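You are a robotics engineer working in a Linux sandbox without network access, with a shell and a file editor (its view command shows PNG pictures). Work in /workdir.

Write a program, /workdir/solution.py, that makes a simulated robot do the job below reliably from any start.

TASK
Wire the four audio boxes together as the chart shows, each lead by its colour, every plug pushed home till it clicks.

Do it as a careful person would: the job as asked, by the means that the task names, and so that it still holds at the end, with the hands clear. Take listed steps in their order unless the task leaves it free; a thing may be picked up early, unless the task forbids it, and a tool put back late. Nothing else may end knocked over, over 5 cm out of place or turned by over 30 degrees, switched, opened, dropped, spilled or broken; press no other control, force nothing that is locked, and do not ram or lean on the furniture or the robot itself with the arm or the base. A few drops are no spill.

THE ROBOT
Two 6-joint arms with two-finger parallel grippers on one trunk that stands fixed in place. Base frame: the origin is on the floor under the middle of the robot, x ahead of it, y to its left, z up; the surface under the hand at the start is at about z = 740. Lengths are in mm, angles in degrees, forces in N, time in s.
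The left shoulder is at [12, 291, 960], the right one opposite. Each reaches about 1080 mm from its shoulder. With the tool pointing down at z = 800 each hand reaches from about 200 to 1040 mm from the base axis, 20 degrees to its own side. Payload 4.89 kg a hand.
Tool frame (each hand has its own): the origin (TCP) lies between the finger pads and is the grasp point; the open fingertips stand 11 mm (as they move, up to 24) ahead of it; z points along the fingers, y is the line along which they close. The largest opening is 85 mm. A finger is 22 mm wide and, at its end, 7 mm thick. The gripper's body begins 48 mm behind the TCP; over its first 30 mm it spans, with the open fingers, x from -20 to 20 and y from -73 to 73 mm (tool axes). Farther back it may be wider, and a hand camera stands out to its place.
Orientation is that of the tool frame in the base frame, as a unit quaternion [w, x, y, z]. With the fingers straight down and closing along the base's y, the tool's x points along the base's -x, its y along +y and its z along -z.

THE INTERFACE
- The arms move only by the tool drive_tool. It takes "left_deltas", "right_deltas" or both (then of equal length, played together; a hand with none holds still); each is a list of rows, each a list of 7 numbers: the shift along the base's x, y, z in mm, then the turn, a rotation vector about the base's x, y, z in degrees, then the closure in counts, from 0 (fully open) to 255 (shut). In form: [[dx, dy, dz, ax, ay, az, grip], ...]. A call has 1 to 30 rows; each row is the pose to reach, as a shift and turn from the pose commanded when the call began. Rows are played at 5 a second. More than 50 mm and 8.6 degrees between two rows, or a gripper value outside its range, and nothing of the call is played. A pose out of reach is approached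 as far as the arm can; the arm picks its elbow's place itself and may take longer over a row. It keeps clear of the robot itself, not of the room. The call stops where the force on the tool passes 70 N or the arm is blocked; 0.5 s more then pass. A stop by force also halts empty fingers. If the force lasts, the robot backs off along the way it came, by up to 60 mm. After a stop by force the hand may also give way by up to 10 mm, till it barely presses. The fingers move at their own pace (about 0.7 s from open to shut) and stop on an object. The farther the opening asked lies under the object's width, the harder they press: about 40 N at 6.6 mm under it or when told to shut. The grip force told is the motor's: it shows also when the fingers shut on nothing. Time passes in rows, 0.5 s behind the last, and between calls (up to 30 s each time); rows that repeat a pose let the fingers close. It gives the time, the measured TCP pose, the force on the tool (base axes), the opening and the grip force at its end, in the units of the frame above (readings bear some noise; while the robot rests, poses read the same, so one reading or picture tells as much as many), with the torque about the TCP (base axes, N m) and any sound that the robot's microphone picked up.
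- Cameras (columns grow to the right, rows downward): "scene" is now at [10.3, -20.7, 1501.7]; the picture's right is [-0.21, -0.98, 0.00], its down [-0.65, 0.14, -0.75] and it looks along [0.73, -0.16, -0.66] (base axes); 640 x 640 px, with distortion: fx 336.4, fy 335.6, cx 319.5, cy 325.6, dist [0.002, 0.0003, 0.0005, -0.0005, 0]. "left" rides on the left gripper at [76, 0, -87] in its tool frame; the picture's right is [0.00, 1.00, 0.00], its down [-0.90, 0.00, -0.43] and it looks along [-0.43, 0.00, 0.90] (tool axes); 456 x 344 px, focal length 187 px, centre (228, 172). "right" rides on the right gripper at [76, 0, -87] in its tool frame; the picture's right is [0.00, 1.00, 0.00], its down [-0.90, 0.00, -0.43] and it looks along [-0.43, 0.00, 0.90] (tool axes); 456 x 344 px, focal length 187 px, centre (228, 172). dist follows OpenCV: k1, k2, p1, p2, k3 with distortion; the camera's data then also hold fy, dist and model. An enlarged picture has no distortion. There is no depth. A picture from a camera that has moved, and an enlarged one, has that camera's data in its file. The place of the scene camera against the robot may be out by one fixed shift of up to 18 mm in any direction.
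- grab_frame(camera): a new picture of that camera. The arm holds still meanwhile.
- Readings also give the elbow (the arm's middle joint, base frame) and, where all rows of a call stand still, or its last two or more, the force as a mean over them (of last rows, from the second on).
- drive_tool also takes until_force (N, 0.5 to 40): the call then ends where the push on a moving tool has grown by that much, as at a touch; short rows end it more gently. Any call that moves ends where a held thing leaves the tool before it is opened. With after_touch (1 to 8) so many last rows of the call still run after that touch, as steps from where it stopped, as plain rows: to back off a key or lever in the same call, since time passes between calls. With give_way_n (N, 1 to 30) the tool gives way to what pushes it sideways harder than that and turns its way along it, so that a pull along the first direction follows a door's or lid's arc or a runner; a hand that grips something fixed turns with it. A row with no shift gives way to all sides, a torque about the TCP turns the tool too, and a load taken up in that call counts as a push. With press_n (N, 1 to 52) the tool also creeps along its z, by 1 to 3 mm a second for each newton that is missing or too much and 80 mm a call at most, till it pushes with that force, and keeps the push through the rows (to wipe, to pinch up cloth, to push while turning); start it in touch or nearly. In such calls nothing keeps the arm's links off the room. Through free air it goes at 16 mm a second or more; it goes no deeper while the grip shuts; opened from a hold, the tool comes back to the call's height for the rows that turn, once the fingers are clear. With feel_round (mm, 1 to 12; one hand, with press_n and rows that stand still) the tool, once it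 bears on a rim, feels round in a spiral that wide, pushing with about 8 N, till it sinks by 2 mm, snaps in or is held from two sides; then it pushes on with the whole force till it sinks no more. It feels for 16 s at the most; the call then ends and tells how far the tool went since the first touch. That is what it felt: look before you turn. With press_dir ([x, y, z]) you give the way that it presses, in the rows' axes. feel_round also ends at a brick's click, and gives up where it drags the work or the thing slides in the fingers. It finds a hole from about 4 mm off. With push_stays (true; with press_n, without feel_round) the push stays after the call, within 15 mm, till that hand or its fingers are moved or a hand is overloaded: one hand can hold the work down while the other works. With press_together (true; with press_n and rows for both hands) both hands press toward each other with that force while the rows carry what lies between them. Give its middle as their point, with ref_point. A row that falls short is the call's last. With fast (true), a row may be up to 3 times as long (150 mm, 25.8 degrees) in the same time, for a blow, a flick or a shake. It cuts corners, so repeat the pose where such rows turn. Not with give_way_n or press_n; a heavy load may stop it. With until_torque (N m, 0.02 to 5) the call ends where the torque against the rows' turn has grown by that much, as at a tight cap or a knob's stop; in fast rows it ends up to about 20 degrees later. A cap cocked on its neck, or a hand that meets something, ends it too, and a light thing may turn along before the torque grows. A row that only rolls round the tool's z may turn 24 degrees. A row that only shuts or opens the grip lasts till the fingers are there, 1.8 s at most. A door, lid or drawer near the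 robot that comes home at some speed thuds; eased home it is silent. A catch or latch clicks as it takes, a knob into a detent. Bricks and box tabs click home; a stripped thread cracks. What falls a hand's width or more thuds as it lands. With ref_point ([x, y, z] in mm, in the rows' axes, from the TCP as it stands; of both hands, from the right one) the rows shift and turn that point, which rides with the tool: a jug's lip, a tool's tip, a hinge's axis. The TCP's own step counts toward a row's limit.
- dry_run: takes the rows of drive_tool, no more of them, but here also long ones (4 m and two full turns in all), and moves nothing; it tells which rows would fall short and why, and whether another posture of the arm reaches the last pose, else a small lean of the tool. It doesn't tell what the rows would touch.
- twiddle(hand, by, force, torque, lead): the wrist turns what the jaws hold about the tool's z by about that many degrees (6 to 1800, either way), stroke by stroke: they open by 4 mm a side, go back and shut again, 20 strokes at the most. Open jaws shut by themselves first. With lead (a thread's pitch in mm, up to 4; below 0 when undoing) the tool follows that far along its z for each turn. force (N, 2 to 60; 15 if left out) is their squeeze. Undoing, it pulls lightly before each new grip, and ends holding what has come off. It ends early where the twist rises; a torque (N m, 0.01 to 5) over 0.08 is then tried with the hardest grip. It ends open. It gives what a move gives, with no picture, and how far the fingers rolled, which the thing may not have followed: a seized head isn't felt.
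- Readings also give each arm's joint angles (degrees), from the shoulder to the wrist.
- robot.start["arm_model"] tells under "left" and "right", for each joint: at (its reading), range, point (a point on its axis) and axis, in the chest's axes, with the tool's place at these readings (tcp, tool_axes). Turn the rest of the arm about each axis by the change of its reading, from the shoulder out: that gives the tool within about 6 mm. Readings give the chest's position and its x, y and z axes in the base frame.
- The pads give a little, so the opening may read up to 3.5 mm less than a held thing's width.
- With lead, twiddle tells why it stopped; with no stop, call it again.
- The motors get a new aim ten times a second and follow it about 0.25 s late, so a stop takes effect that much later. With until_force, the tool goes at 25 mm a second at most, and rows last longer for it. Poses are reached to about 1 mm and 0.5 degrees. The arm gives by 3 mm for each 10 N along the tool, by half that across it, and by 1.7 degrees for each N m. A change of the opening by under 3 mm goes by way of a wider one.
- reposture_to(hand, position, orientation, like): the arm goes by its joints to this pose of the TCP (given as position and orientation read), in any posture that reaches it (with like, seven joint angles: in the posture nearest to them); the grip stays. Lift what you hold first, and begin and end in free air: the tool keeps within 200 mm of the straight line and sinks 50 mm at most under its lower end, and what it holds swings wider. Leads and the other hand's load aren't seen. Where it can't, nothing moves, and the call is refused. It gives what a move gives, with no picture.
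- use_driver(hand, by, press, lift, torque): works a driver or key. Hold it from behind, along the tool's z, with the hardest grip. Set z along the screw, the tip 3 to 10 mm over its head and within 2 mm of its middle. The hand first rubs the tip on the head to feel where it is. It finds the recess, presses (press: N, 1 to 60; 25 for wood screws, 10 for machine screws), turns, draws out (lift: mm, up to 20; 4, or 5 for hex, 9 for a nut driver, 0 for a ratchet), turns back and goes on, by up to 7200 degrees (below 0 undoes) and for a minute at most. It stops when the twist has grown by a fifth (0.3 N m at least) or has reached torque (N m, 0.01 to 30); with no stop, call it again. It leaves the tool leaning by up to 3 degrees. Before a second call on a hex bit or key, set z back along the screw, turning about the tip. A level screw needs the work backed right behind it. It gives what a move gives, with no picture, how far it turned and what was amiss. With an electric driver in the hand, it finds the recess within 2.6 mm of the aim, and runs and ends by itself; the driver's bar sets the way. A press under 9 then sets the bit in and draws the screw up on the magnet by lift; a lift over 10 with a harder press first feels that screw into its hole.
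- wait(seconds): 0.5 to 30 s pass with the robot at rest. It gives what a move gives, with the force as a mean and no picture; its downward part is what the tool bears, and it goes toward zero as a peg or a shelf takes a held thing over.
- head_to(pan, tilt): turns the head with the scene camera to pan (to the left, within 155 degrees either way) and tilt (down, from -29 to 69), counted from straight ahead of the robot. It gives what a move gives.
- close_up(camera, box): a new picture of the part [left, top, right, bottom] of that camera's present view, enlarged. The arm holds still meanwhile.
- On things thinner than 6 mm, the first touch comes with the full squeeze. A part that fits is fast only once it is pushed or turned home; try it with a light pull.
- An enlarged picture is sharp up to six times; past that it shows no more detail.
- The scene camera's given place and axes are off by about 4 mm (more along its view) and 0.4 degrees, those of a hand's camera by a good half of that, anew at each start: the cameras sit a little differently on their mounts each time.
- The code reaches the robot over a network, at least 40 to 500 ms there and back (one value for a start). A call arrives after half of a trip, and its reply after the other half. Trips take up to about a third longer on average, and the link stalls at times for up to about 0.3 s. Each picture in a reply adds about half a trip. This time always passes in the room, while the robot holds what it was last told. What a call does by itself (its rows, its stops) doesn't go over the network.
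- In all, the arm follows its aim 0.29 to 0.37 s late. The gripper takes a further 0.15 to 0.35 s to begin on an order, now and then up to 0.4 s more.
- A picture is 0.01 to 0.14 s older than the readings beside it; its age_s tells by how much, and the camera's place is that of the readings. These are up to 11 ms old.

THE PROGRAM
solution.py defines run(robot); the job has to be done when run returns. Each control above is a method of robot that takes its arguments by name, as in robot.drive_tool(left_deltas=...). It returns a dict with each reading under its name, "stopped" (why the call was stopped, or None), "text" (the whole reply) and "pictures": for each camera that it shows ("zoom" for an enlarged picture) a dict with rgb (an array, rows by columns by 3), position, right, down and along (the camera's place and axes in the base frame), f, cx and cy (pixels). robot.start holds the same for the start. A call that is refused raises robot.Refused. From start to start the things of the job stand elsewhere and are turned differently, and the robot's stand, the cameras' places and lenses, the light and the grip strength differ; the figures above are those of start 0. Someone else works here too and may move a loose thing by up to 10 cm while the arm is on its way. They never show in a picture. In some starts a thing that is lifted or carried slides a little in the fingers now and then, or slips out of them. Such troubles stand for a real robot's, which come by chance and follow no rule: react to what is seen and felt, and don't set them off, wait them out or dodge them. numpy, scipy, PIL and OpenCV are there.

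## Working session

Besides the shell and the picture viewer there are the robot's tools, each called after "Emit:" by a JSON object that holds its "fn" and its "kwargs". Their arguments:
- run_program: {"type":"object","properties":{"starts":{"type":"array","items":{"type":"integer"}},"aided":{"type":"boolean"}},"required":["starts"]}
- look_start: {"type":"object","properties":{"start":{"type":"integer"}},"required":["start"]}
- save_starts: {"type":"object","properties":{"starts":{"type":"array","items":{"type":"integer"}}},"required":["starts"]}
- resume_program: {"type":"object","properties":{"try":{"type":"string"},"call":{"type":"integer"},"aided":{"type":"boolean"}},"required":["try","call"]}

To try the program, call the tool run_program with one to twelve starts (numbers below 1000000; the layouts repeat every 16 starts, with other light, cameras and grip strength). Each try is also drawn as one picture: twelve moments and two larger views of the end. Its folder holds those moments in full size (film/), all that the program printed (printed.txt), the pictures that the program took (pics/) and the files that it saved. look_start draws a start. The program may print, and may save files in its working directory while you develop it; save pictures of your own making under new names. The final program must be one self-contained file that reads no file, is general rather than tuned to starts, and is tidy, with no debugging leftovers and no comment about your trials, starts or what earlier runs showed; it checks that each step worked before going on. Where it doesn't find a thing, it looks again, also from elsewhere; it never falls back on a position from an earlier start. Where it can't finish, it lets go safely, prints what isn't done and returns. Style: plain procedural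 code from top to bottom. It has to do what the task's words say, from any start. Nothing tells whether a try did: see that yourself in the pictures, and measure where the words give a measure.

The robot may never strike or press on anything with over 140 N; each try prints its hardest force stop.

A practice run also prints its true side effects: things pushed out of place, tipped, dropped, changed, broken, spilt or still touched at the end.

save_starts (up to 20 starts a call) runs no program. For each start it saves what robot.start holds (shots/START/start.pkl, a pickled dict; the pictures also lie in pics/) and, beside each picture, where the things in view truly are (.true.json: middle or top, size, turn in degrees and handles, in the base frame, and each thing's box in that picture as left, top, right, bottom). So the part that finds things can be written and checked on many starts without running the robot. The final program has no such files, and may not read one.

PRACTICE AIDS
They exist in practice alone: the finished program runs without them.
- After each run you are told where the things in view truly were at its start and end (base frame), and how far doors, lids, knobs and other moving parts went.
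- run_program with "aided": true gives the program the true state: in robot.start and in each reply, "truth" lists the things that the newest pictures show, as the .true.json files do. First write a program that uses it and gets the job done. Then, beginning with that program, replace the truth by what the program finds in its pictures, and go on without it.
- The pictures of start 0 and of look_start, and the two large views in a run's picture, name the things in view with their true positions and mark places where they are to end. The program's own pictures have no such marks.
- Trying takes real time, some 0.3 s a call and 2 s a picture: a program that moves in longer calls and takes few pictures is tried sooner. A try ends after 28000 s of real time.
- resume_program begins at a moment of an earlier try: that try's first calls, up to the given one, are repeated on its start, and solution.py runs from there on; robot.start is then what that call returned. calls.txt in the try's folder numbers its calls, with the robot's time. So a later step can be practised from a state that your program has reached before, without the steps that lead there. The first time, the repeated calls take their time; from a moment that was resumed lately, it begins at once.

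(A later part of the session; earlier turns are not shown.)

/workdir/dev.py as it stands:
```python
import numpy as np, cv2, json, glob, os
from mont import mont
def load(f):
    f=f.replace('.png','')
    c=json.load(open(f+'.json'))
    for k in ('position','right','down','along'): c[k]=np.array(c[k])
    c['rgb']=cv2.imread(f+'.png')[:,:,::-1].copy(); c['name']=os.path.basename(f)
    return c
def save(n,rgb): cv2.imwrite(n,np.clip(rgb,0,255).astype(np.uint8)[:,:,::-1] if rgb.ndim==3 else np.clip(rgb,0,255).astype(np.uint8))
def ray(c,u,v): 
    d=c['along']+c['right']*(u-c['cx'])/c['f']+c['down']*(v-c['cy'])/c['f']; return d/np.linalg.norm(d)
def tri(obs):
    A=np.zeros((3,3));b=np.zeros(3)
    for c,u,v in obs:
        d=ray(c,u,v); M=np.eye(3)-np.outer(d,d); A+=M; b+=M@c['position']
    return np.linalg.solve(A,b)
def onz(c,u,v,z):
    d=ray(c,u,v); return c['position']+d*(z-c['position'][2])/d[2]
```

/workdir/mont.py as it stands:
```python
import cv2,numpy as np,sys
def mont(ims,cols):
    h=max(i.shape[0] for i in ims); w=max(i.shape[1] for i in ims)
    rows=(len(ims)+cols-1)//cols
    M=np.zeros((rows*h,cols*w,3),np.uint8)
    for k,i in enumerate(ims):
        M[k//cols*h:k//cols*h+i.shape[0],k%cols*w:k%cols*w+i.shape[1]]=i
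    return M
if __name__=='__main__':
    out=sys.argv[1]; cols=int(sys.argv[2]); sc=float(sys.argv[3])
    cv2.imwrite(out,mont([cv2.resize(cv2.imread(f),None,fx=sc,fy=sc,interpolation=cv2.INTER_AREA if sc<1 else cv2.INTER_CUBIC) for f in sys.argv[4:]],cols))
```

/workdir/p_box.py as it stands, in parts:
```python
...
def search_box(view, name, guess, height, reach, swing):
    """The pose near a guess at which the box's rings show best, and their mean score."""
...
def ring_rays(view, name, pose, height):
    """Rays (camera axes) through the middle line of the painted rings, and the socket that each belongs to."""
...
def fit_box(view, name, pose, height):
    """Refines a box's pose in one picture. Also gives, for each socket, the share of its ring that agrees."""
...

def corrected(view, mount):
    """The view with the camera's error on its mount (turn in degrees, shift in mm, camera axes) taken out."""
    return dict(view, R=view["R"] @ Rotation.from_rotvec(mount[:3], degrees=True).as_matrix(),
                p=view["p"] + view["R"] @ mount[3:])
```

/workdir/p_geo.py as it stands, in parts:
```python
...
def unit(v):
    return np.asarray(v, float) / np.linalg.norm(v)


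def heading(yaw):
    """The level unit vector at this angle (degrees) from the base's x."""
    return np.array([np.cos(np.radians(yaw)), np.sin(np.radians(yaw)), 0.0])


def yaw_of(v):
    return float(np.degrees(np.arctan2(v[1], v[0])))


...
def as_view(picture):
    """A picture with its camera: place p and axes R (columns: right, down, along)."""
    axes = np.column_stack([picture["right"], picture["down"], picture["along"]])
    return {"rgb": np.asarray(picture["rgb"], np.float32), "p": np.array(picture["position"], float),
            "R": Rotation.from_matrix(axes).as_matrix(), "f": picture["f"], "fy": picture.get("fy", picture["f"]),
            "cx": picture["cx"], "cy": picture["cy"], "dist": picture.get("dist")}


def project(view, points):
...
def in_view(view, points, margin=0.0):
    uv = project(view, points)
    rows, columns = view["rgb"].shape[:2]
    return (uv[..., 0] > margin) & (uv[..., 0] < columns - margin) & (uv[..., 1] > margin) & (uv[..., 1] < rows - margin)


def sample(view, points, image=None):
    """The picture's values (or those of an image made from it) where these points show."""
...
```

View /workdir/v/a.png

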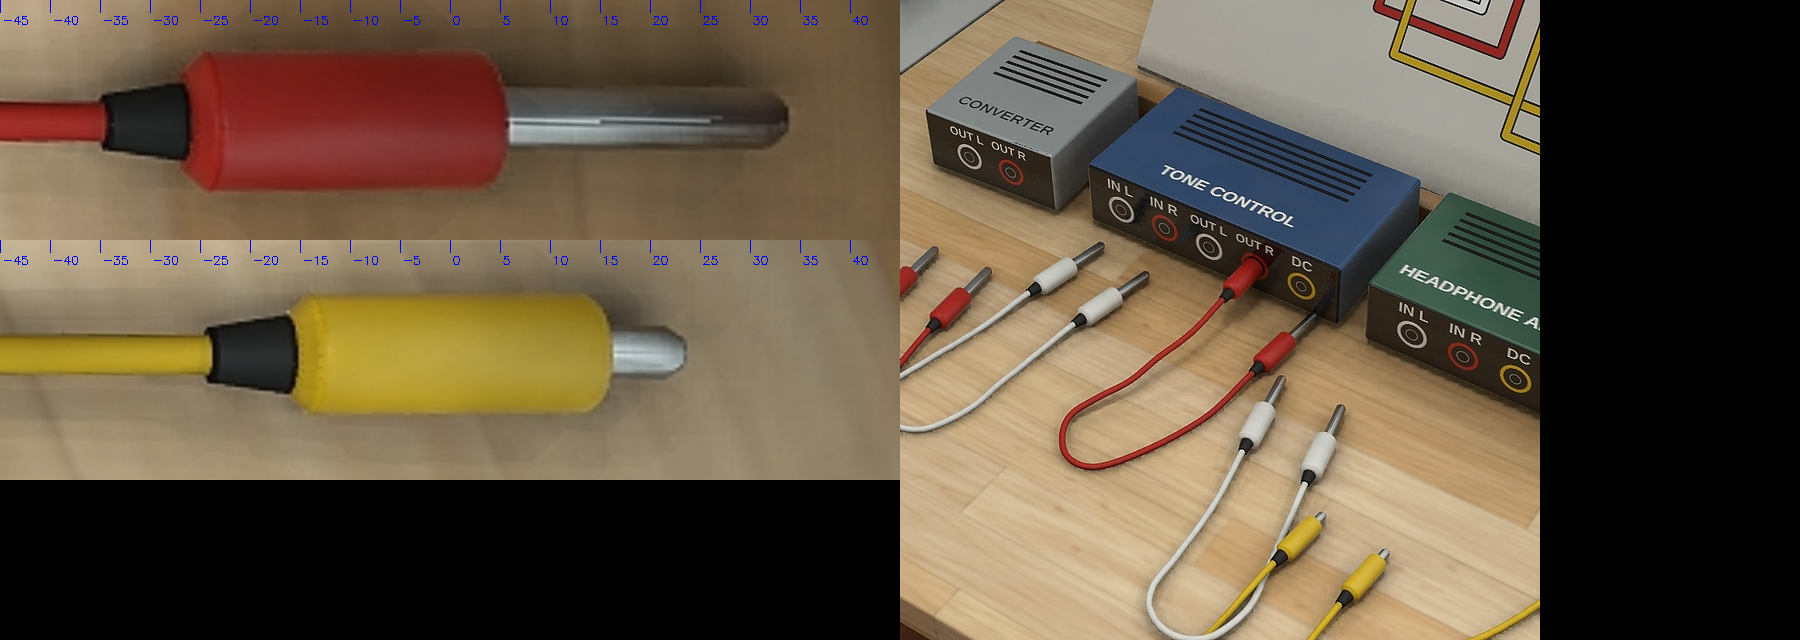

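```bash
cd /workdir; cat > p_head.py <<'E'
import cv2
import numpy as np
from scipy import ndimage
from scipy.optimize import least_squares
from scipy.spatial.transform import Rotation

UP = np.array([0.0, 0.0, 1.0])
BOXES = {"converter": ("white", "red"), "tone control": ("white", "red", "white", "red", "yellow"),
         "headphone amp": ("white", "red", "yellow"), "battery": ("yellow", "yellow")}
PLUGS = {"white": {"radius": 6.5, "pin": 30.0, "cord": 295.0},
         "red": {"radius": 6.5, "pin": 30.0, "cord": 295.0},
         "yellow": {"radius": 5.5, "pin": 9.5, "cord": 360.0}}
COLOURS = list(PLUGS)
SOCKET_STEP = 36.0
SOCKET_HEIGHT = 26.0
RING_RADIUS = 9.25
BODY_FRONT, BODY_RIM, PLUG_TAIL = 15.0, -12.5, -23.0
E
cat > p_plug.py <<'E'
# ---------------------------------------------------------------- plugs and cords

def ramp(value, low, high):
    return np.clip((value - low) / (high - low), 0.0, 1.0)


def paint_layers(view):
    """Soft masks of the picture: white, red, yellow, black, and grey of any brightness."""
    if "layers" not in view:
        logs = np.log(cv2.GaussianBlur(view["rgb"], (0, 0), 0.6) + 4)
        warm, gold = logs[..., 0] - logs[..., 1] - view["cast"][0], logs[..., 1] - logs[..., 2] - view["cast"][1]
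        wooden = (warm > 0.06) & (warm < 0.4) & (gold > 0.12) & (gold < 0.6) & (logs[..., 1] > np.log(60))
        level = logs[..., 1] - (np.median(logs[..., 1][wooden]) if wooden.mean() > 0.02 else np.log(130))
        grey = ramp(warm + gold, 0.24, 0.12) * ramp(warm + gold, -0.4, -0.25)
        view["layers"] = np.dstack([
            grey * ramp(level, -0.45, -0.2),
            ramp(warm - 0.5 * np.maximum(gold - 0.2, 0), 0.4, 0.7) * ramp(level + warm, -1.0, -0.7),
            ramp(gold, 0.55, 0.85) * ramp(warm, 0.55, 0.4) * ramp(level, -1.0, -0.7),
            ramp(level + np.maximum(warm, 0), -0.6, -1.0),
            grey]).astype(np.float32)
    return view["layers"]


def paints_at(views, points):
    """The paint layers at these points, each from the last of the pictures that shows it."""
    values = np.zeros(points.shape[:-1] + (5,), np.float32)
    for view in views:
        seen = in_view(view, points, 2)
        if seen.any():
            values[seen] = sample(view, points[seen], paint_layers(view))
    return values


def plug_scores(views, colour, middles, yaws):
    """How well a level plug fits the pictures for each middle and heading (about 2 at best)."""
    radius, own = PLUGS[colour]["radius"], COLOURS.index(colour)
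    sight = unit(views[0]["p"] - middles.mean(0))
    axes = np.array([heading(yaw) for yaw in yaws])
    sides = np.cross(axes, sight)
    sides /= np.linalg.norm(sides, axis=1)[:, None]
    fronts = np.cross(sides, axes)

    def mean(along, across, lift):
        spots = np.array([(a, b) for a in along for b in across])
        offsets = spots[:, 0, None] * axes[:, None] + spots[:, 1, None] * sides[:, None] + lift * fronts[:, None]
        return paints_at(views, middles[:, None, None] + offsets).mean(2)

    body = mean((-11, -6, 0, 6, 11), (2 - radius, 0, radius - 2), 2.0)[..., own]
    flanks = mean((-9, 0, 9), (-radius - 3, radius + 3), 0.0)[..., own]
    relief = mean((-18, -20, -21.5), (-1, 1), 2.0)[..., 3]
    cord = mean((-27, -30), (0,), 0.0)[..., own]
    pin = mean((21, 23), (-1, 1), 1.0)
    shoulders = mean((21, 24), (-radius, radius), 0.0)[..., own]
    metal = pin[..., 4] - (0 if colour == "white" else pin[..., own])
    return body * (1.0 + 0.7 * relief + 0.15 * cord + 0.2 * metal) - 0.4 * flanks - 0.3 * shoulders


def best_plug(views, colour, near, reach, yaws):
    """The plug that fits best within reach of a place: its colour, middle, axis and score."""
    for step, span in ((2.0, reach), (0.7, 2.1)):
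        dx, dy = np.meshgrid(*[np.arange(-span, span + 0.01, step)] * 2)
        middles = near + np.column_stack([dx.ravel(), dy.ravel(), np.zeros(dx.size)])
        scores = plug_scores(views, colour, middles, yaws)
        i, j = np.unravel_index(scores.argmax(), scores.shape)
        near, yaws, yaw = middles[i], yaws[j] + np.arange(-8, 8.1, 2), yaws[j]
    return {"colour": colour, "at": near, "axis": heading(yaw), "score": float(scores.max())}


def find_plugs(views, grid, allowed, table):
    """The plugs that lie on a millimetre grid of table points."""
    disc = cv2.getStructuringElement(cv2.MORPH_ELLIPSE, (9, 9)).astype(np.float32)
    plugs = []
    for own, colour in enumerate(COLOURS):
        points = grid * [1, 1, 0] + (table + PLUGS[colour]["radius"]) * UP
        solid = cv2.filter2D(paints_at(views, points)[..., own], -1, disc / disc.sum())
        solid = np.where(allowed & (solid > 0.6), cv2.GaussianBlur(solid, (0, 0), 4), 0)
        found = []
        for _ in range(24):
            spot = np.unravel_index(solid.argmax(), solid.shape)
            if solid[spot] == 0:
                break
            plug = best_plug(views, colour, points[spot], 10, np.arange(0, 360, 10.0))
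            cv2.circle(solid, spot[::-1], 9, 0, -1)
            if plug["score"] > 1.05:
                found.append(plug)
                offsets = points - plug["at"]
                solid[(np.abs(offsets @ plug["axis"]) < 18) & (np.abs(offsets @ np.cross(UP, plug["axis"])) < 7)] = 0
        for plug in sorted(found, key=lambda p: -p["score"]):
            if all(np.linalg.norm(plug["at"] - other["at"]) > 11 for other in plugs):
                plugs.append(plug)
    return plugs


def cord_costs(views, start, ends, table):
    """Follows the cord from one plug; for each of the other plugs, how badly it fits as the far end."""
    colour, step = start["colour"], 4.0
    own, length = COLOURS.index(colour), PLUGS[colour]["cord"]
    eye = views[0]["p"]

    def flat_tail(plug):
        line = plug["at"] + np.outer([PLUG_TAIL, PLUG_TAIL - 10], plug["axis"])
        line = eye + (line - eye) * ((table + 4 - eye[2]) / (line[:, 2] - eye[2]))[:, None]
        return line[0], np.radians(yaw_of(line[1] - line[0]))

    place, angle = flat_tail(start)
    places, angles, costs = place[None], np.array([angle]), np.zeros(1)
    tails = [flat_tail(plug) for plug in ends]
    best = np.full(len(ends), 99.0)
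    bends = np.radians([-27, -17, -9, -4, 0, 4, 9, 17, 27])
    for count in range(1, int((length + 50) / step)):
        angles = (angles[:, None] + bends).ravel()
        moves = step * np.column_stack([np.cos(angles), np.sin(angles), np.zeros(len(angles))])
        places = np.repeat(places, len(bends), 0) + moves
        paints = paints_at(views, places[:, None] - moves[:, None] * np.array([0, 0.5])[:, None]).mean(1)
        missing = np.clip(1 - 1.4 * paints[:, own] - 0.6 * np.delete(paints[:, :3], own, 1).max(1), 0, 1)
        costs = (costs[:, None] + 2.0 * bends ** 2).ravel() + missing
        order = np.argsort(costs)
        cells = np.round(np.column_stack([places[order, :2] / 2, np.degrees(angles[order]) % 360 / 12]))
        keep = order[np.sort(np.unique(cells @ [1e6, 1e2, 1], return_index=True)[1])[:500]]
        places, angles, costs = places[keep], angles[keep], costs[keep]
        for k, (tail, way) in enumerate(tails):
            miss = np.linalg.norm(places - tail, axis=1) / 4 + 3 * (1 + np.cos(angles - way))
            best[k] = min(best[k], (costs + miss).min() + max(abs(count * step - length) - 25, 0) / 4)
    return best


def plug_outline(plug, eye):
    """Points on the outline of a plug's coloured body as seen from there, and points just inside it."""
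    radius, axis = PLUGS[plug["colour"]]["radius"], plug["axis"]
    offset = eye - plug["at"]
    toward = offset - (offset @ axis) * axis
    grazing = np.arccos(radius / np.linalg.norm(toward))
    toward = unit(toward)
    side = np.cross(axis, toward)
    spots, steps = [], []
    for sign in (-1, 1):
        for along in np.linspace(BODY_RIM + 1.5, BODY_FRONT - 1.5, 9):
            spots.append((along, sign * grazing))
            steps.append((0.1, 0.0))
    for along, outward in ((BODY_FRONT, 1), (BODY_RIM, -1)):
        faces_eye = outward * (offset @ axis - along) > 0
        if outward > 0 and not faces_eye:
            angles = np.linspace(-0.85, 0.85, 15) * grazing
        elif faces_eye:
            angles = [sign * (grazing + a) for sign in (-1, 1) for a in np.radians([8, 16, 24, 32])]
        else:
            angles = []
        spots += [(along, angle) for angle in angles]
        steps += [(0.0, 0.01)] * len(angles)
    return np.array(spots), np.array(steps), toward, side


def body_points(plug, spots, toward):
    """Points on a plug's body, given by their place along it and their angle round it."""
    toward = unit(toward - (toward @ plug["axis"]) * plug["axis"])
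    out = np.cos(spots[:, 1:]) * toward + np.sin(spots[:, 1:]) * np.cross(plug["axis"], toward)
    return plug["at"] + spots[:, :1] * plug["axis"] + PLUGS[plug["colour"]]["radius"] * out


def outline_edges(view, plug, reach):
    """Finds the picture's edges within reach (mm) of a plug's outline: spots, pixels, outward normals."""
    spots, steps, toward, _ = plug_outline(plug, view["p"])
    pixels = project(view, body_points(plug, spots, toward))
    tangents = project(view, body_points(plug, spots + steps, toward)) - pixels
    normals = np.column_stack([tangents[:, 1], -tangents[:, 0]]) / np.linalg.norm(tangents, axis=1)[:, None]
    normals *= np.sign(((pixels - project(view, plug["at"])) * normals).sum(1))[:, None]
    scale = view["f"] / ((plug["at"] - view["p"]) @ view["R"][:, 2])
    depths = np.arange(-reach - 1.2, reach + 1.21, 0.1)
    lines = (pixels[:, None] + normals[:, None] * (depths * scale)[:, None] - 0.5).astype(np.float32)
    logs = cv2.remap(np.log(cv2.GaussianBlur(view["rgb"], (0, 0), 0.8) + 12), lines, None, cv2.INTER_LINEAR)
    paint = cv2.remap(paint_layers(view), lines, None, cv2.INTER_LINEAR)[..., COLOURS.index(plug["colour"])]
    slope = np.linalg.norm(logs[:, 14:-10] - logs[:, 10:-14], axis=2)
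    strength = slope * (0.1 + paint[:, 4:-20]) * (1.25 - paint[:, 20:-4])
    strength = ndimage.gaussian_filter1d(strength, 1.0, axis=1)
    peaks = strength.argmax(1)
    good = (strength.max(1) > 0.06) & (peaks > 0) & (peaks < strength.shape[1] - 1)
    found = pixels + normals * (depths[12:-12][peaks] * scale)[:, None]
    return spots[good], found[good], normals[good] / scale, toward, len(spots)


def fit_plug(views, guess, trust):
    """Fits a plug's outline to the pictures. trust: the guess's spread ahead, sideways, up (mm) and in
    heading and tilt (degrees). Gives the plug, with the share of its outline that agrees as "fit"."""
    side = unit(np.cross(UP, guess["axis"]))
    frame = np.array([guess["axis"], side, np.cross(guess["axis"], side)])

    def posed(x):
        return dict(guess, at=guess["at"] + x[:3] @ frame, axis=unit(np.r_[1, np.tan(np.radians(x[3:]))] @ frame))

    x = np.zeros(5)
    for reach in (3.0, 1.8, 1.0, 0.7):
        edges = [outline_edges(view, posed(x), reach) for view in views]

        def misfit(y):
            plug = posed(y)
            return np.concatenate([((project(view, body_points(plug, spots, toward)) - found) * normals).sum(1)
                                   for view, (spots, found, normals, toward, _) in zip(views, edges)])

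        def weighed(y):
            errors = misfit(y) / (0.25 * reach)
            return np.r_[np.sign(errors) * np.sqrt(np.log1p(errors ** 2)) * reach, y / trust]

        x = least_squares(weighed, x).x
    return dict(posed(x), fit=float((np.abs(misfit(x)) < 0.35).sum() / sum(edge[4] for edge in edges)))


E
cat > t7.py <<'E'
for f in ('p_head','p_geo','p_box','p_plug'): exec(open(f+'.py').read())
from dev import *
import pickle,time,sys
rings=pickle.load(open('rings16.pkl','rb'))
ims=[]
for s in range(16):
    v=as_view(load(f'sz/{s}_1.png')); v['cast']=(0,0.03)
    R=rings[s]; R=R[R[:,0]<1045]; c=np.median(R@heading(-45)); lat=np.sort(R@heading(-135))[1]
    a,b=np.meshgrid(np.arange(-130,680.),np.arange(20,-340,-1.))
    G=(lat+a)[...,None]*heading(-135)+(c+b)[...,None]*heading(-45)+744*UP
    t=time.time(); P=find_plugs([v],G,b<0,740); t1=time.time()-t
    P.sort(key=lambda p:(p['colour'],p['at']@heading(-135)))
    o=[]
    for col in COLOURS:
        Q=[p for p in P if p['colour']==col]
        o.append((col[0],[round(p['score'],1) for p in Q],[cord_costs([v],p,Q,740).round().astype(int).tolist() for p in Q[::2]]))
    print(s,round(t1,1),round(time.time()-t,1),*o)
    if s in (1,13,15): ims+=[sample(v,G).astype(np.uint8),(paints_at([v],G)[...,[1,2,0]]*255).astype(np.uint8)]
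save('v/a.png',mont(ims,2))
E
python3 t7.py
```

```text
0 5.6 9.3 ('w', [2.0, 2.0, 2.0, 2.0], [[12, 2, 41, 52], [67, 56, 17, 6]]) ('r', [2.0, 2.0, 2.0, 2.0], [[12, 2, 39, 49], [58, 47, 12, 2]]) ('y', [2.0, 2.0, 2.0, 2.0], [[14, 4, 36, 43], [44, 33, 12, 2]])
1 4.4 8.2 ('w', [2.0, 2.0, 2.0, 2.0], [[16, 6, 32, 41], [53, 46, 10, 2]]) ('r', [2.0, 2.0, 2.0, 2.0], [[12, 2, 47, 57], [67, 57, 11, 3]]) ('y', [1.9, 1.9, 1.9, 1.9], [[18, 8, 37, 48], [53, 42, 12, 2]])
2 4.3 8.8 ('w', [1.7, 1.6, 1.8, 1.7], [[13, 2, 49, 60], [74, 63, 15, 5]]) ('r', [2.0, 2.0, 1.9, 1.9], [[12, 2, 54, 64], [73, 63, 12, 2]]) ('y', [1.9, 1.9, 1.1, 1.9, 1.9], [[12, 2, 9, 41, 51], [89, 86, 85, 99, 99], [63, 53, 55, 14, 24]])
3 5.4 9.2 ('w', [2.0, 2.0, 2.0, 2.0], [[12, 2, 48, 58], [70, 59, 15, 3]]) ('r', [2.0, 2.0, 2.0, 2.0], [[12, 2, 45, 54], [61, 50, 12, 2]]) ('y', [2.0, 2.0, 1.8, 1.9], [[14, 5, 38, 46], [47, 36, 13, 4]])
4 4.4 8.1 ('w', [2.0, 2.0, 2.0, 2.0], [[12, 2, 47, 58], [69, 58, 12, 2]]) ('r', [2.0, 1.9, 1.9, 1.9], [[12, 2, 40, 51], [67, 57, 12, 2]]) ('y', [1.8, 1.8, 1.9, 1.9], [[13, 3, 12, 24], [35, 24, 13, 3]])
5 3.7 7.4 ('w', [2.0, 2.0, 2.0, 2.0], [[13, 3, 43, 53], [62, 51, 12, 2]]) ('r', [1.9, 1.9, 2.0, 1.9], [[15, 4, 34, 44], [59, 52, 12, 2]]) ('y', [1.8, 1.8, 1.8, 1.8], [[13, 4, 19, 29], [42, 32, 12, 3]])
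6 3.2 6.9 ('w', [2.0, 2.0, 2.0, 2.0], [[12, 2, 36, 46], [55, 45, 12, 2]]) ('r', [2.0, 2.0, 2.0, 2.0], [[12, 2, 39, 50], [61, 50, 12, 2]]) ('y', [1.9, 2.0, 1.9, 2.0], [[12, 2, 20, 28], [99, 99, 84, 85]])
7 4.0 7.6 ('w', [2.0, 2.0, 2.0, 2.0], [[12, 2, 32, 43], [56, 46, 12, 1]]) ('r', [2.0, 2.0, 2.0, 2.0], [[12, 2, 52, 63], [74, 63, 12, 1]]) ('y', [1.9, 1.9, 2.0, 1.9], [[13, 3, 17, 22], [43, 36, 13, 2]])
8 4.7 8.3 ('w', [1.9, 2.0, 2.0, 2.0], [[12, 2, 44, 55], [71, 60, 16, 6]]) ('r', [2.0, 2.0, 2.0, 1.9], [[12, 2, 41, 53], [64, 52, 13, 2]]) ('y', [1.9, 1.9, 1.9, 1.9], [[16, 6, 33, 40], [42, 31, 13, 3]])
9 3.9 7.0 ('w', [2.0, 2.0, 2.0, 2.0], [[12, 2, 39, 50], [61, 50, 12, 2]]) ('r', [2.0, 2.0, 2.0, 2.0], [[12, 2, 41, 51], [62, 52, 12, 2]]) ('y', [1.8, 1.8, 1.8, 1.8], [[12, 2, 20, 28], [40, 29, 13, 2]])
10 4.9 8.0 ('w', [2.0, 2.0, 2.0, 2.0], [[12, 2, 35, 46], [58, 47, 12, 2]]) ('r', [2.0, 2.0, 1.9, 1.9], [[12, 2, 36, 47], [60, 49, 12, 2]]) ('y', [1.9, 1.9, 2.0, 2.0], [[12, 3, 2, 10], [2, 11, 11, 3]])
11 4.2 9.3 ('w', [1.9, 2.0, 2.0, 2.0], [[15, 4, 35, 46], [58, 48, 12, 2]]) ('r', [2.0, 1.9, 2.0, 2.0], [[13, 2, 32, 43], [55, 44, 14, 3]]) ('y', [1.9, 1.9, 1.3, 1.1, 1.1, 2.0, 1.1, 2.0], [[13, 2, 31, 34, 10, 3, 9, 2], [38, 36, 78, 81, 35, 33, 36, 35], [96, 92, 99, 99, 85, 86, 86, 88], [42, 40, 17, 17, 49, 43, 50, 42]])
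12 4.0 8.2 ('w', [2.0, 2.0, 2.0, 2.0, 1.1], [[12, 2, 35, 45, 46], [57, 46, 12, 2, 4], [47, 37, 4, 14, 15]]) ('r', [2.0, 2.0, 2.0, 2.0], [[12, 2, 46, 57], [68, 57, 12, 2]]) ('y', [1.8, 1.8, 1.8, 1.9], [[13, 10, 2, 10], [2, 15, 12, 21]])
13 4.8 8.1 ('w', [2.0, 2.0, 2.0, 2.0], [[12, 2, 52, 63], [74, 62, 12, 2]]) ('r', [2.0, 2.0, 2.0, 2.0], [[12, 2, 45, 56], [67, 56, 12, 2]]) ('y', [1.9, 1.9, 2.0, 2.0], [[7, 3, 7, 13], [7, 3, 9, 2]])
14 3.7 6.9 ('w', [2.0, 2.0, 2.0, 2.0], [[12, 2, 42, 53], [63, 52, 12, 1]]) ('r', [2.0, 2.0, 2.0, 2.0], [[12, 2, 57, 68], [80, 69, 12, 2]]) ('y', [2.0, 2.0, 2.0, 2.0], [[12, 2, 16, 27], [37, 26, 12, 2]])
15 3.2 6.4 ('w', [2.0, 2.0, 2.0, 1.9], [[11, 1, 36, 42], [50, 40, 5, 4]]) ('r', [2.0, 2.0, 2.0, 1.9], [[12, 2, 50, 54], [63, 52, 2, 2]]) ('y', [1.4, 1.4, 1.6, 1.7], [[12, 2, 14, 25], [36, 25, 13, 2]])
```

View /workdir/v/a.png

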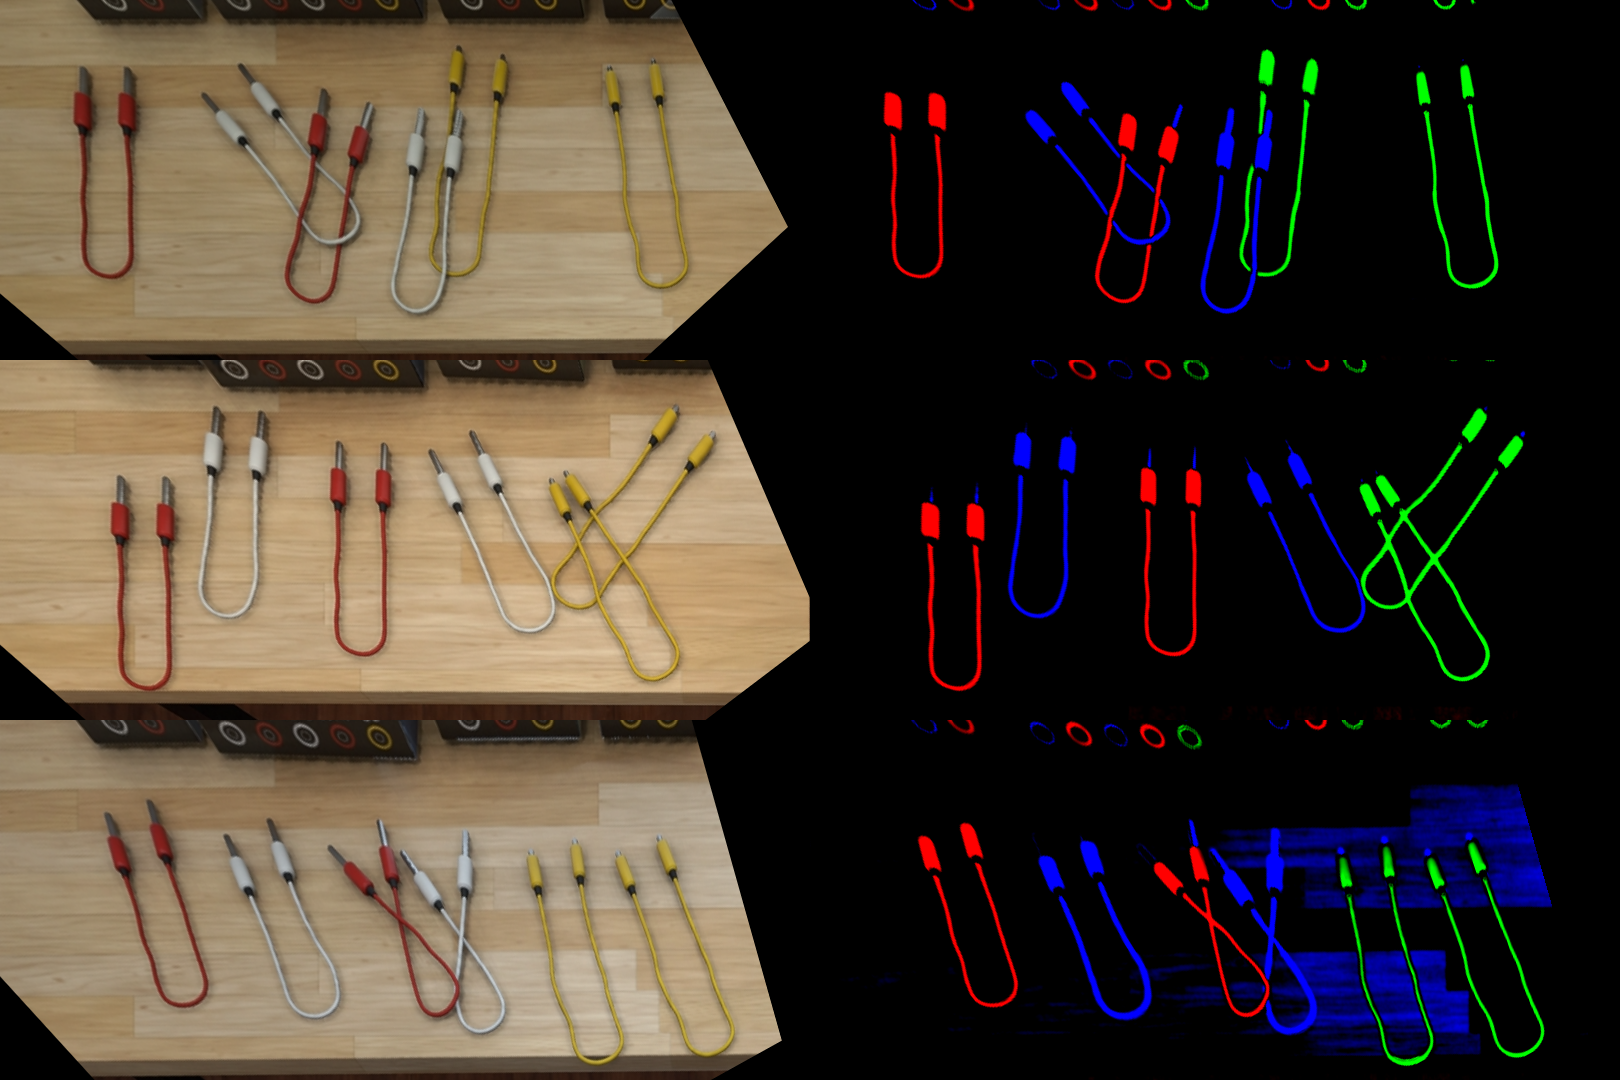

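```bash
cd /workdir; python3 - <<'E'
s=open('p_plug.py').read()
a=s.index('def paint_layers'); b=s.index('def paints_at')
s=s[:a]+'''def paint_layers(view):
    """Soft masks of the picture, judged against the wood nearby: white, red, yellow, black, and any grey."""
    if "layers" not in view:
        logs = np.log(cv2.GaussianBlur(view["rgb"], (0, 0), 0.6) + 4)
        warm, gold = logs[..., 0] - logs[..., 1] - view["cast"][0], logs[..., 1] - logs[..., 2] - view["cast"][1]
        bright = logs[..., 1] > max(np.log(50), np.percentile(logs[..., 1], 85) - 0.6)
        wooden = (bright & (warm + gold > 0.14) & (warm < 0.4) & (gold < 0.6)).astype(np.float32)
        weight = cv2.blur(wooden, (71, 71)) + 0.02

        def nearby(image):
            usual = np.median(image[wooden > 0] if wooden.any() else image)
            return (cv2.blur(np.float32(image * wooden), (71, 71)) + 0.02 * usual) / weight

        level = logs[..., 1] - nearby(logs[..., 1])
        tint = (warm + gold) / np.clip(nearby(warm + gold), 0.18, 0.4)
        grey = ramp(tint, 0.6, 0.35) * ramp(warm + gold, -0.4, -0.25)
        view["layers"] = np.dstack([
            grey * ramp(level, -0.45, -0.2),
            ramp(warm - 0.5 * np.maximum(gold - 0.2, 0), 0.4, 0.7) * ramp(level + warm, -1.0, -0.7),
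            ramp(gold - nearby(gold), 0.25, 0.5) * ramp(warm, 0.5, 0.35) * ramp(level, -0.9, -0.6),
            ramp(level + np.maximum(warm, 0), -0.6, -1.0),
            grey]).astype(np.float32)
    return view["layers"]


'''+s[b:]
open('p_plug.py','w').write(s)
s=open('p_box.py').read()
s=s.replace('def corrected(','''def white_cast(view, name, pose, height):
    """The camera's colour cast (log ratios red/green and green/blue), read off a box's white rings."""
    rays, owners = ring_rays(view, name, pose, height)
    white = np.array(BOXES[name])[owners] == "white"
    logs = np.log(sample(view, view["p"] + rays[white] @ view["R"].T) + 4)
    return np.median(logs[:, :2] - logs[:, 1:], axis=0)


def corrected(''')
open('p_box.py','w').write(s)
E
cat > t8.py <<'E'
for f in ('p_head','p_geo','p_box','p_plug'): exec(open(f+'.py').read())
from dev import *
import pickle,time,sys
rings=pickle.load(open('rings16.pkl','rb'))
for s in (2,6,11,12,15):
    v=as_view(load(f'sz/{s}_1.png'))
    R=rings[s]; R=R[R[:,0]<1045]; c=np.median(R@heading(-45)); lat=np.sort(R@heading(-135))[1]
    g=(lat+197)*heading(-135)+c*heading(-45); p,sc=search_box(v,'tone control',[*g[:2],-45],765,30,6); p,a=fit_box(v,'tone control',p,765)
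    v['cast']=white_cast(v,'tone control',p,765)
    a,b=np.meshgrid(np.arange(-130,680.),np.arange(20,-340,-1.))
    G=(lat+a)[...,None]*heading(-135)+(c+b)[...,None]*heading(-45)+744*UP
    P=find_plugs([v],G,b<0,740)
    l=np.log(np.median([sample(v,p['at'][None])[0] for p in P if p['colour']=='white'],0)+4)
    print(s,v['cast'].round(2),(l[:2]-l[1:]).round(2),[(p['colour'][0],round(p['score'],1)) for p in P])
M=np.array([0,.03,-.02,-1.19,-.9,-.06])
def L(f):
    v=corrected(as_view(load('runs/'+f)),M); v['cast']=cast; return v
cast=None
v=L('003_start0/pics/015_zoom'); cast=white_cast(v,'tone control',[834.5,-176.4,-44.97],766.1); print(cast)
ims=[]
def draw(v,p):
    im=cv2.resize(v['rgb'],None,fx=2,fy=2).astype(np.uint8)
    sp,found,n,tw,_=outline_edges(v,p,.7)
    for q in found: cv2.circle(im,tuple(np.int32(q*2)),2,(0,255,0),-1)
    for q in project(v,body_points(p,plug_outline(p,v['p'])[0],tw)): cv2.circle(im,tuple(np.int32(q*2)),1,(0,0,255),-1)
    cv2.circle(im,tuple(np.int32(2*project(v,p['at']+p['axis']*(15+PLUGS[p['colour']]['pin'])))),3,(255,0,255),-1)
    return im[100:600,250:650]
for f,col,at,yaw,tr in [('003_start0/pics/022_zoom','red',[772.8,-144.7,746.5],-49,[3,3,2,5,3]),('003_start0/pics/025_zoom','yellow',[543.6,-345,745.5],-68,[3,3,2,5,3]),
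    ('003_start0/pics/014_right','white',[813.7,-99,746.5],-55,[3,3,2,5,3]),
    ('006_start0/pics/051_zoom','red',[772.8,-144.7,746.5],-49,[3,1,2,2,3]),('006_start0/pics/055_zoom','red',[771.4,-145.9,769.6],-49,[3,1,2,2,3]),('006_start0/pics/056_zoom','red',[771.4,-145.9,769.6],-49,[3,1,2,2,3]),
    ('006_start0/pics/098_zoom','red',[798.4,-191.2,766.1],-45,[3,1,2,2,3])]:
    v=L(f); t=time.time(); p=fit_plug([v],dict(colour=col,at=np.array(at),axis=heading(yaw)),np.array(tr))
    print(f,p['at'].round(1),round(yaw_of(p['axis']),1),round(np.degrees(p['axis'][2]),1),round(p['fit'],2),round(time.time()-t,1)); ims.append(draw(v,p))
ims.append(cv2.resize((paint_layers(L('006_start0/pics/054_right'))[...,[1,2,0]]*255).astype(np.uint8),(456,344)))
save('v/a.png',mont(ims,4))
E
python3 t8.py
```

```text
2 [0.08 0.12] [0.03 0.09] [('w', 2.0), ('w', 2.0), ('w', 2.0), ('w', 2.0), ('r', 2.0), ('r', 2.0), ('r', 2.0), ('r', 2.0), ('y', 2.0), ('y', 2.0), ('y', 1.9), ('y', 1.9), ('y', 1.1)]
6 [0.09 0.1 ] [0.02 0.05] [('w', 2.0), ('w', 2.0), ('w', 2.0), ('w', 2.0), ('r', 2.0), ('r', 2.0), ('r', 2.0), ('r', 2.0), ('y', 2.0), ('y', 2.0), ('y', 2.0), ('y', 2.0)]
11 [0.04 0.1 ] [-0.02  0.06] [('w', 2.0), ('w', 2.0), ('w', 2.0), ('w', 2.0), ('r', 2.0), ('r', 2.0), ('r', 2.0), ('r', 2.0), ('y', 2.0), ('y', 2.0), ('y', 1.9), ('y', 1.9), ('y', 1.2), ('y', 1.2), ('y', 1.1), ('y', 1.1), ('y', 1.1)]
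12 [0.04 0.06] [-0.03  0.01] [('w', 2.0), ('w', 2.0), ('w', 2.0), ('w', 2.0), ('w', 1.1), ('w', 1.1), ('r', 2.0), ('r', 2.0), ('r', 2.0), ('r', 1.9), ('y', 2.0), ('y', 1.9), ('y', 1.9), ('y', 1.8), ('y', 1.1)]
15 [0.04 0.03] [-0.03 -0.01] [('w', 2.0), ('w', 2.0), ('w', 2.0), ('w', 2.0), ('r', 2.0), ('r', 2.0), ('r', 2.0), ('r', 1.8), ('y', 2.0), ('y', 2.0), ('y', 2.0), ('y', 2.0)]
[0.05398965 0.09808683]
003_start0/pics/022_zoom [ 771.7 -143.1  748.7] -49.4 -2.2 1.0 0.1
003_start0/pics/025_zoom [ 543.8 -343.4  748.1] -67.7 -1.1 1.0 0.1
003_start0/pics/014_right [812.3 -98.  750.1] -55.1 -1.9 0.88 0.1
006_start0/pics/051_zoom [ 772.7 -143.2  746.3] -48.8 2.2 0.76 0.1
006_start0/pics/055_zoom [ 770.1 -143.   770.3] -49.1 1.4 0.83 0.1
006_start0/pics/056_zoom [ 770.6 -143.5  769.8] -49.0 2.0 0.63 0.2
006_start0/pics/098_zoom [ 797.  -189.7  768.7] -45.1 -0.7 0.8 0.2
```

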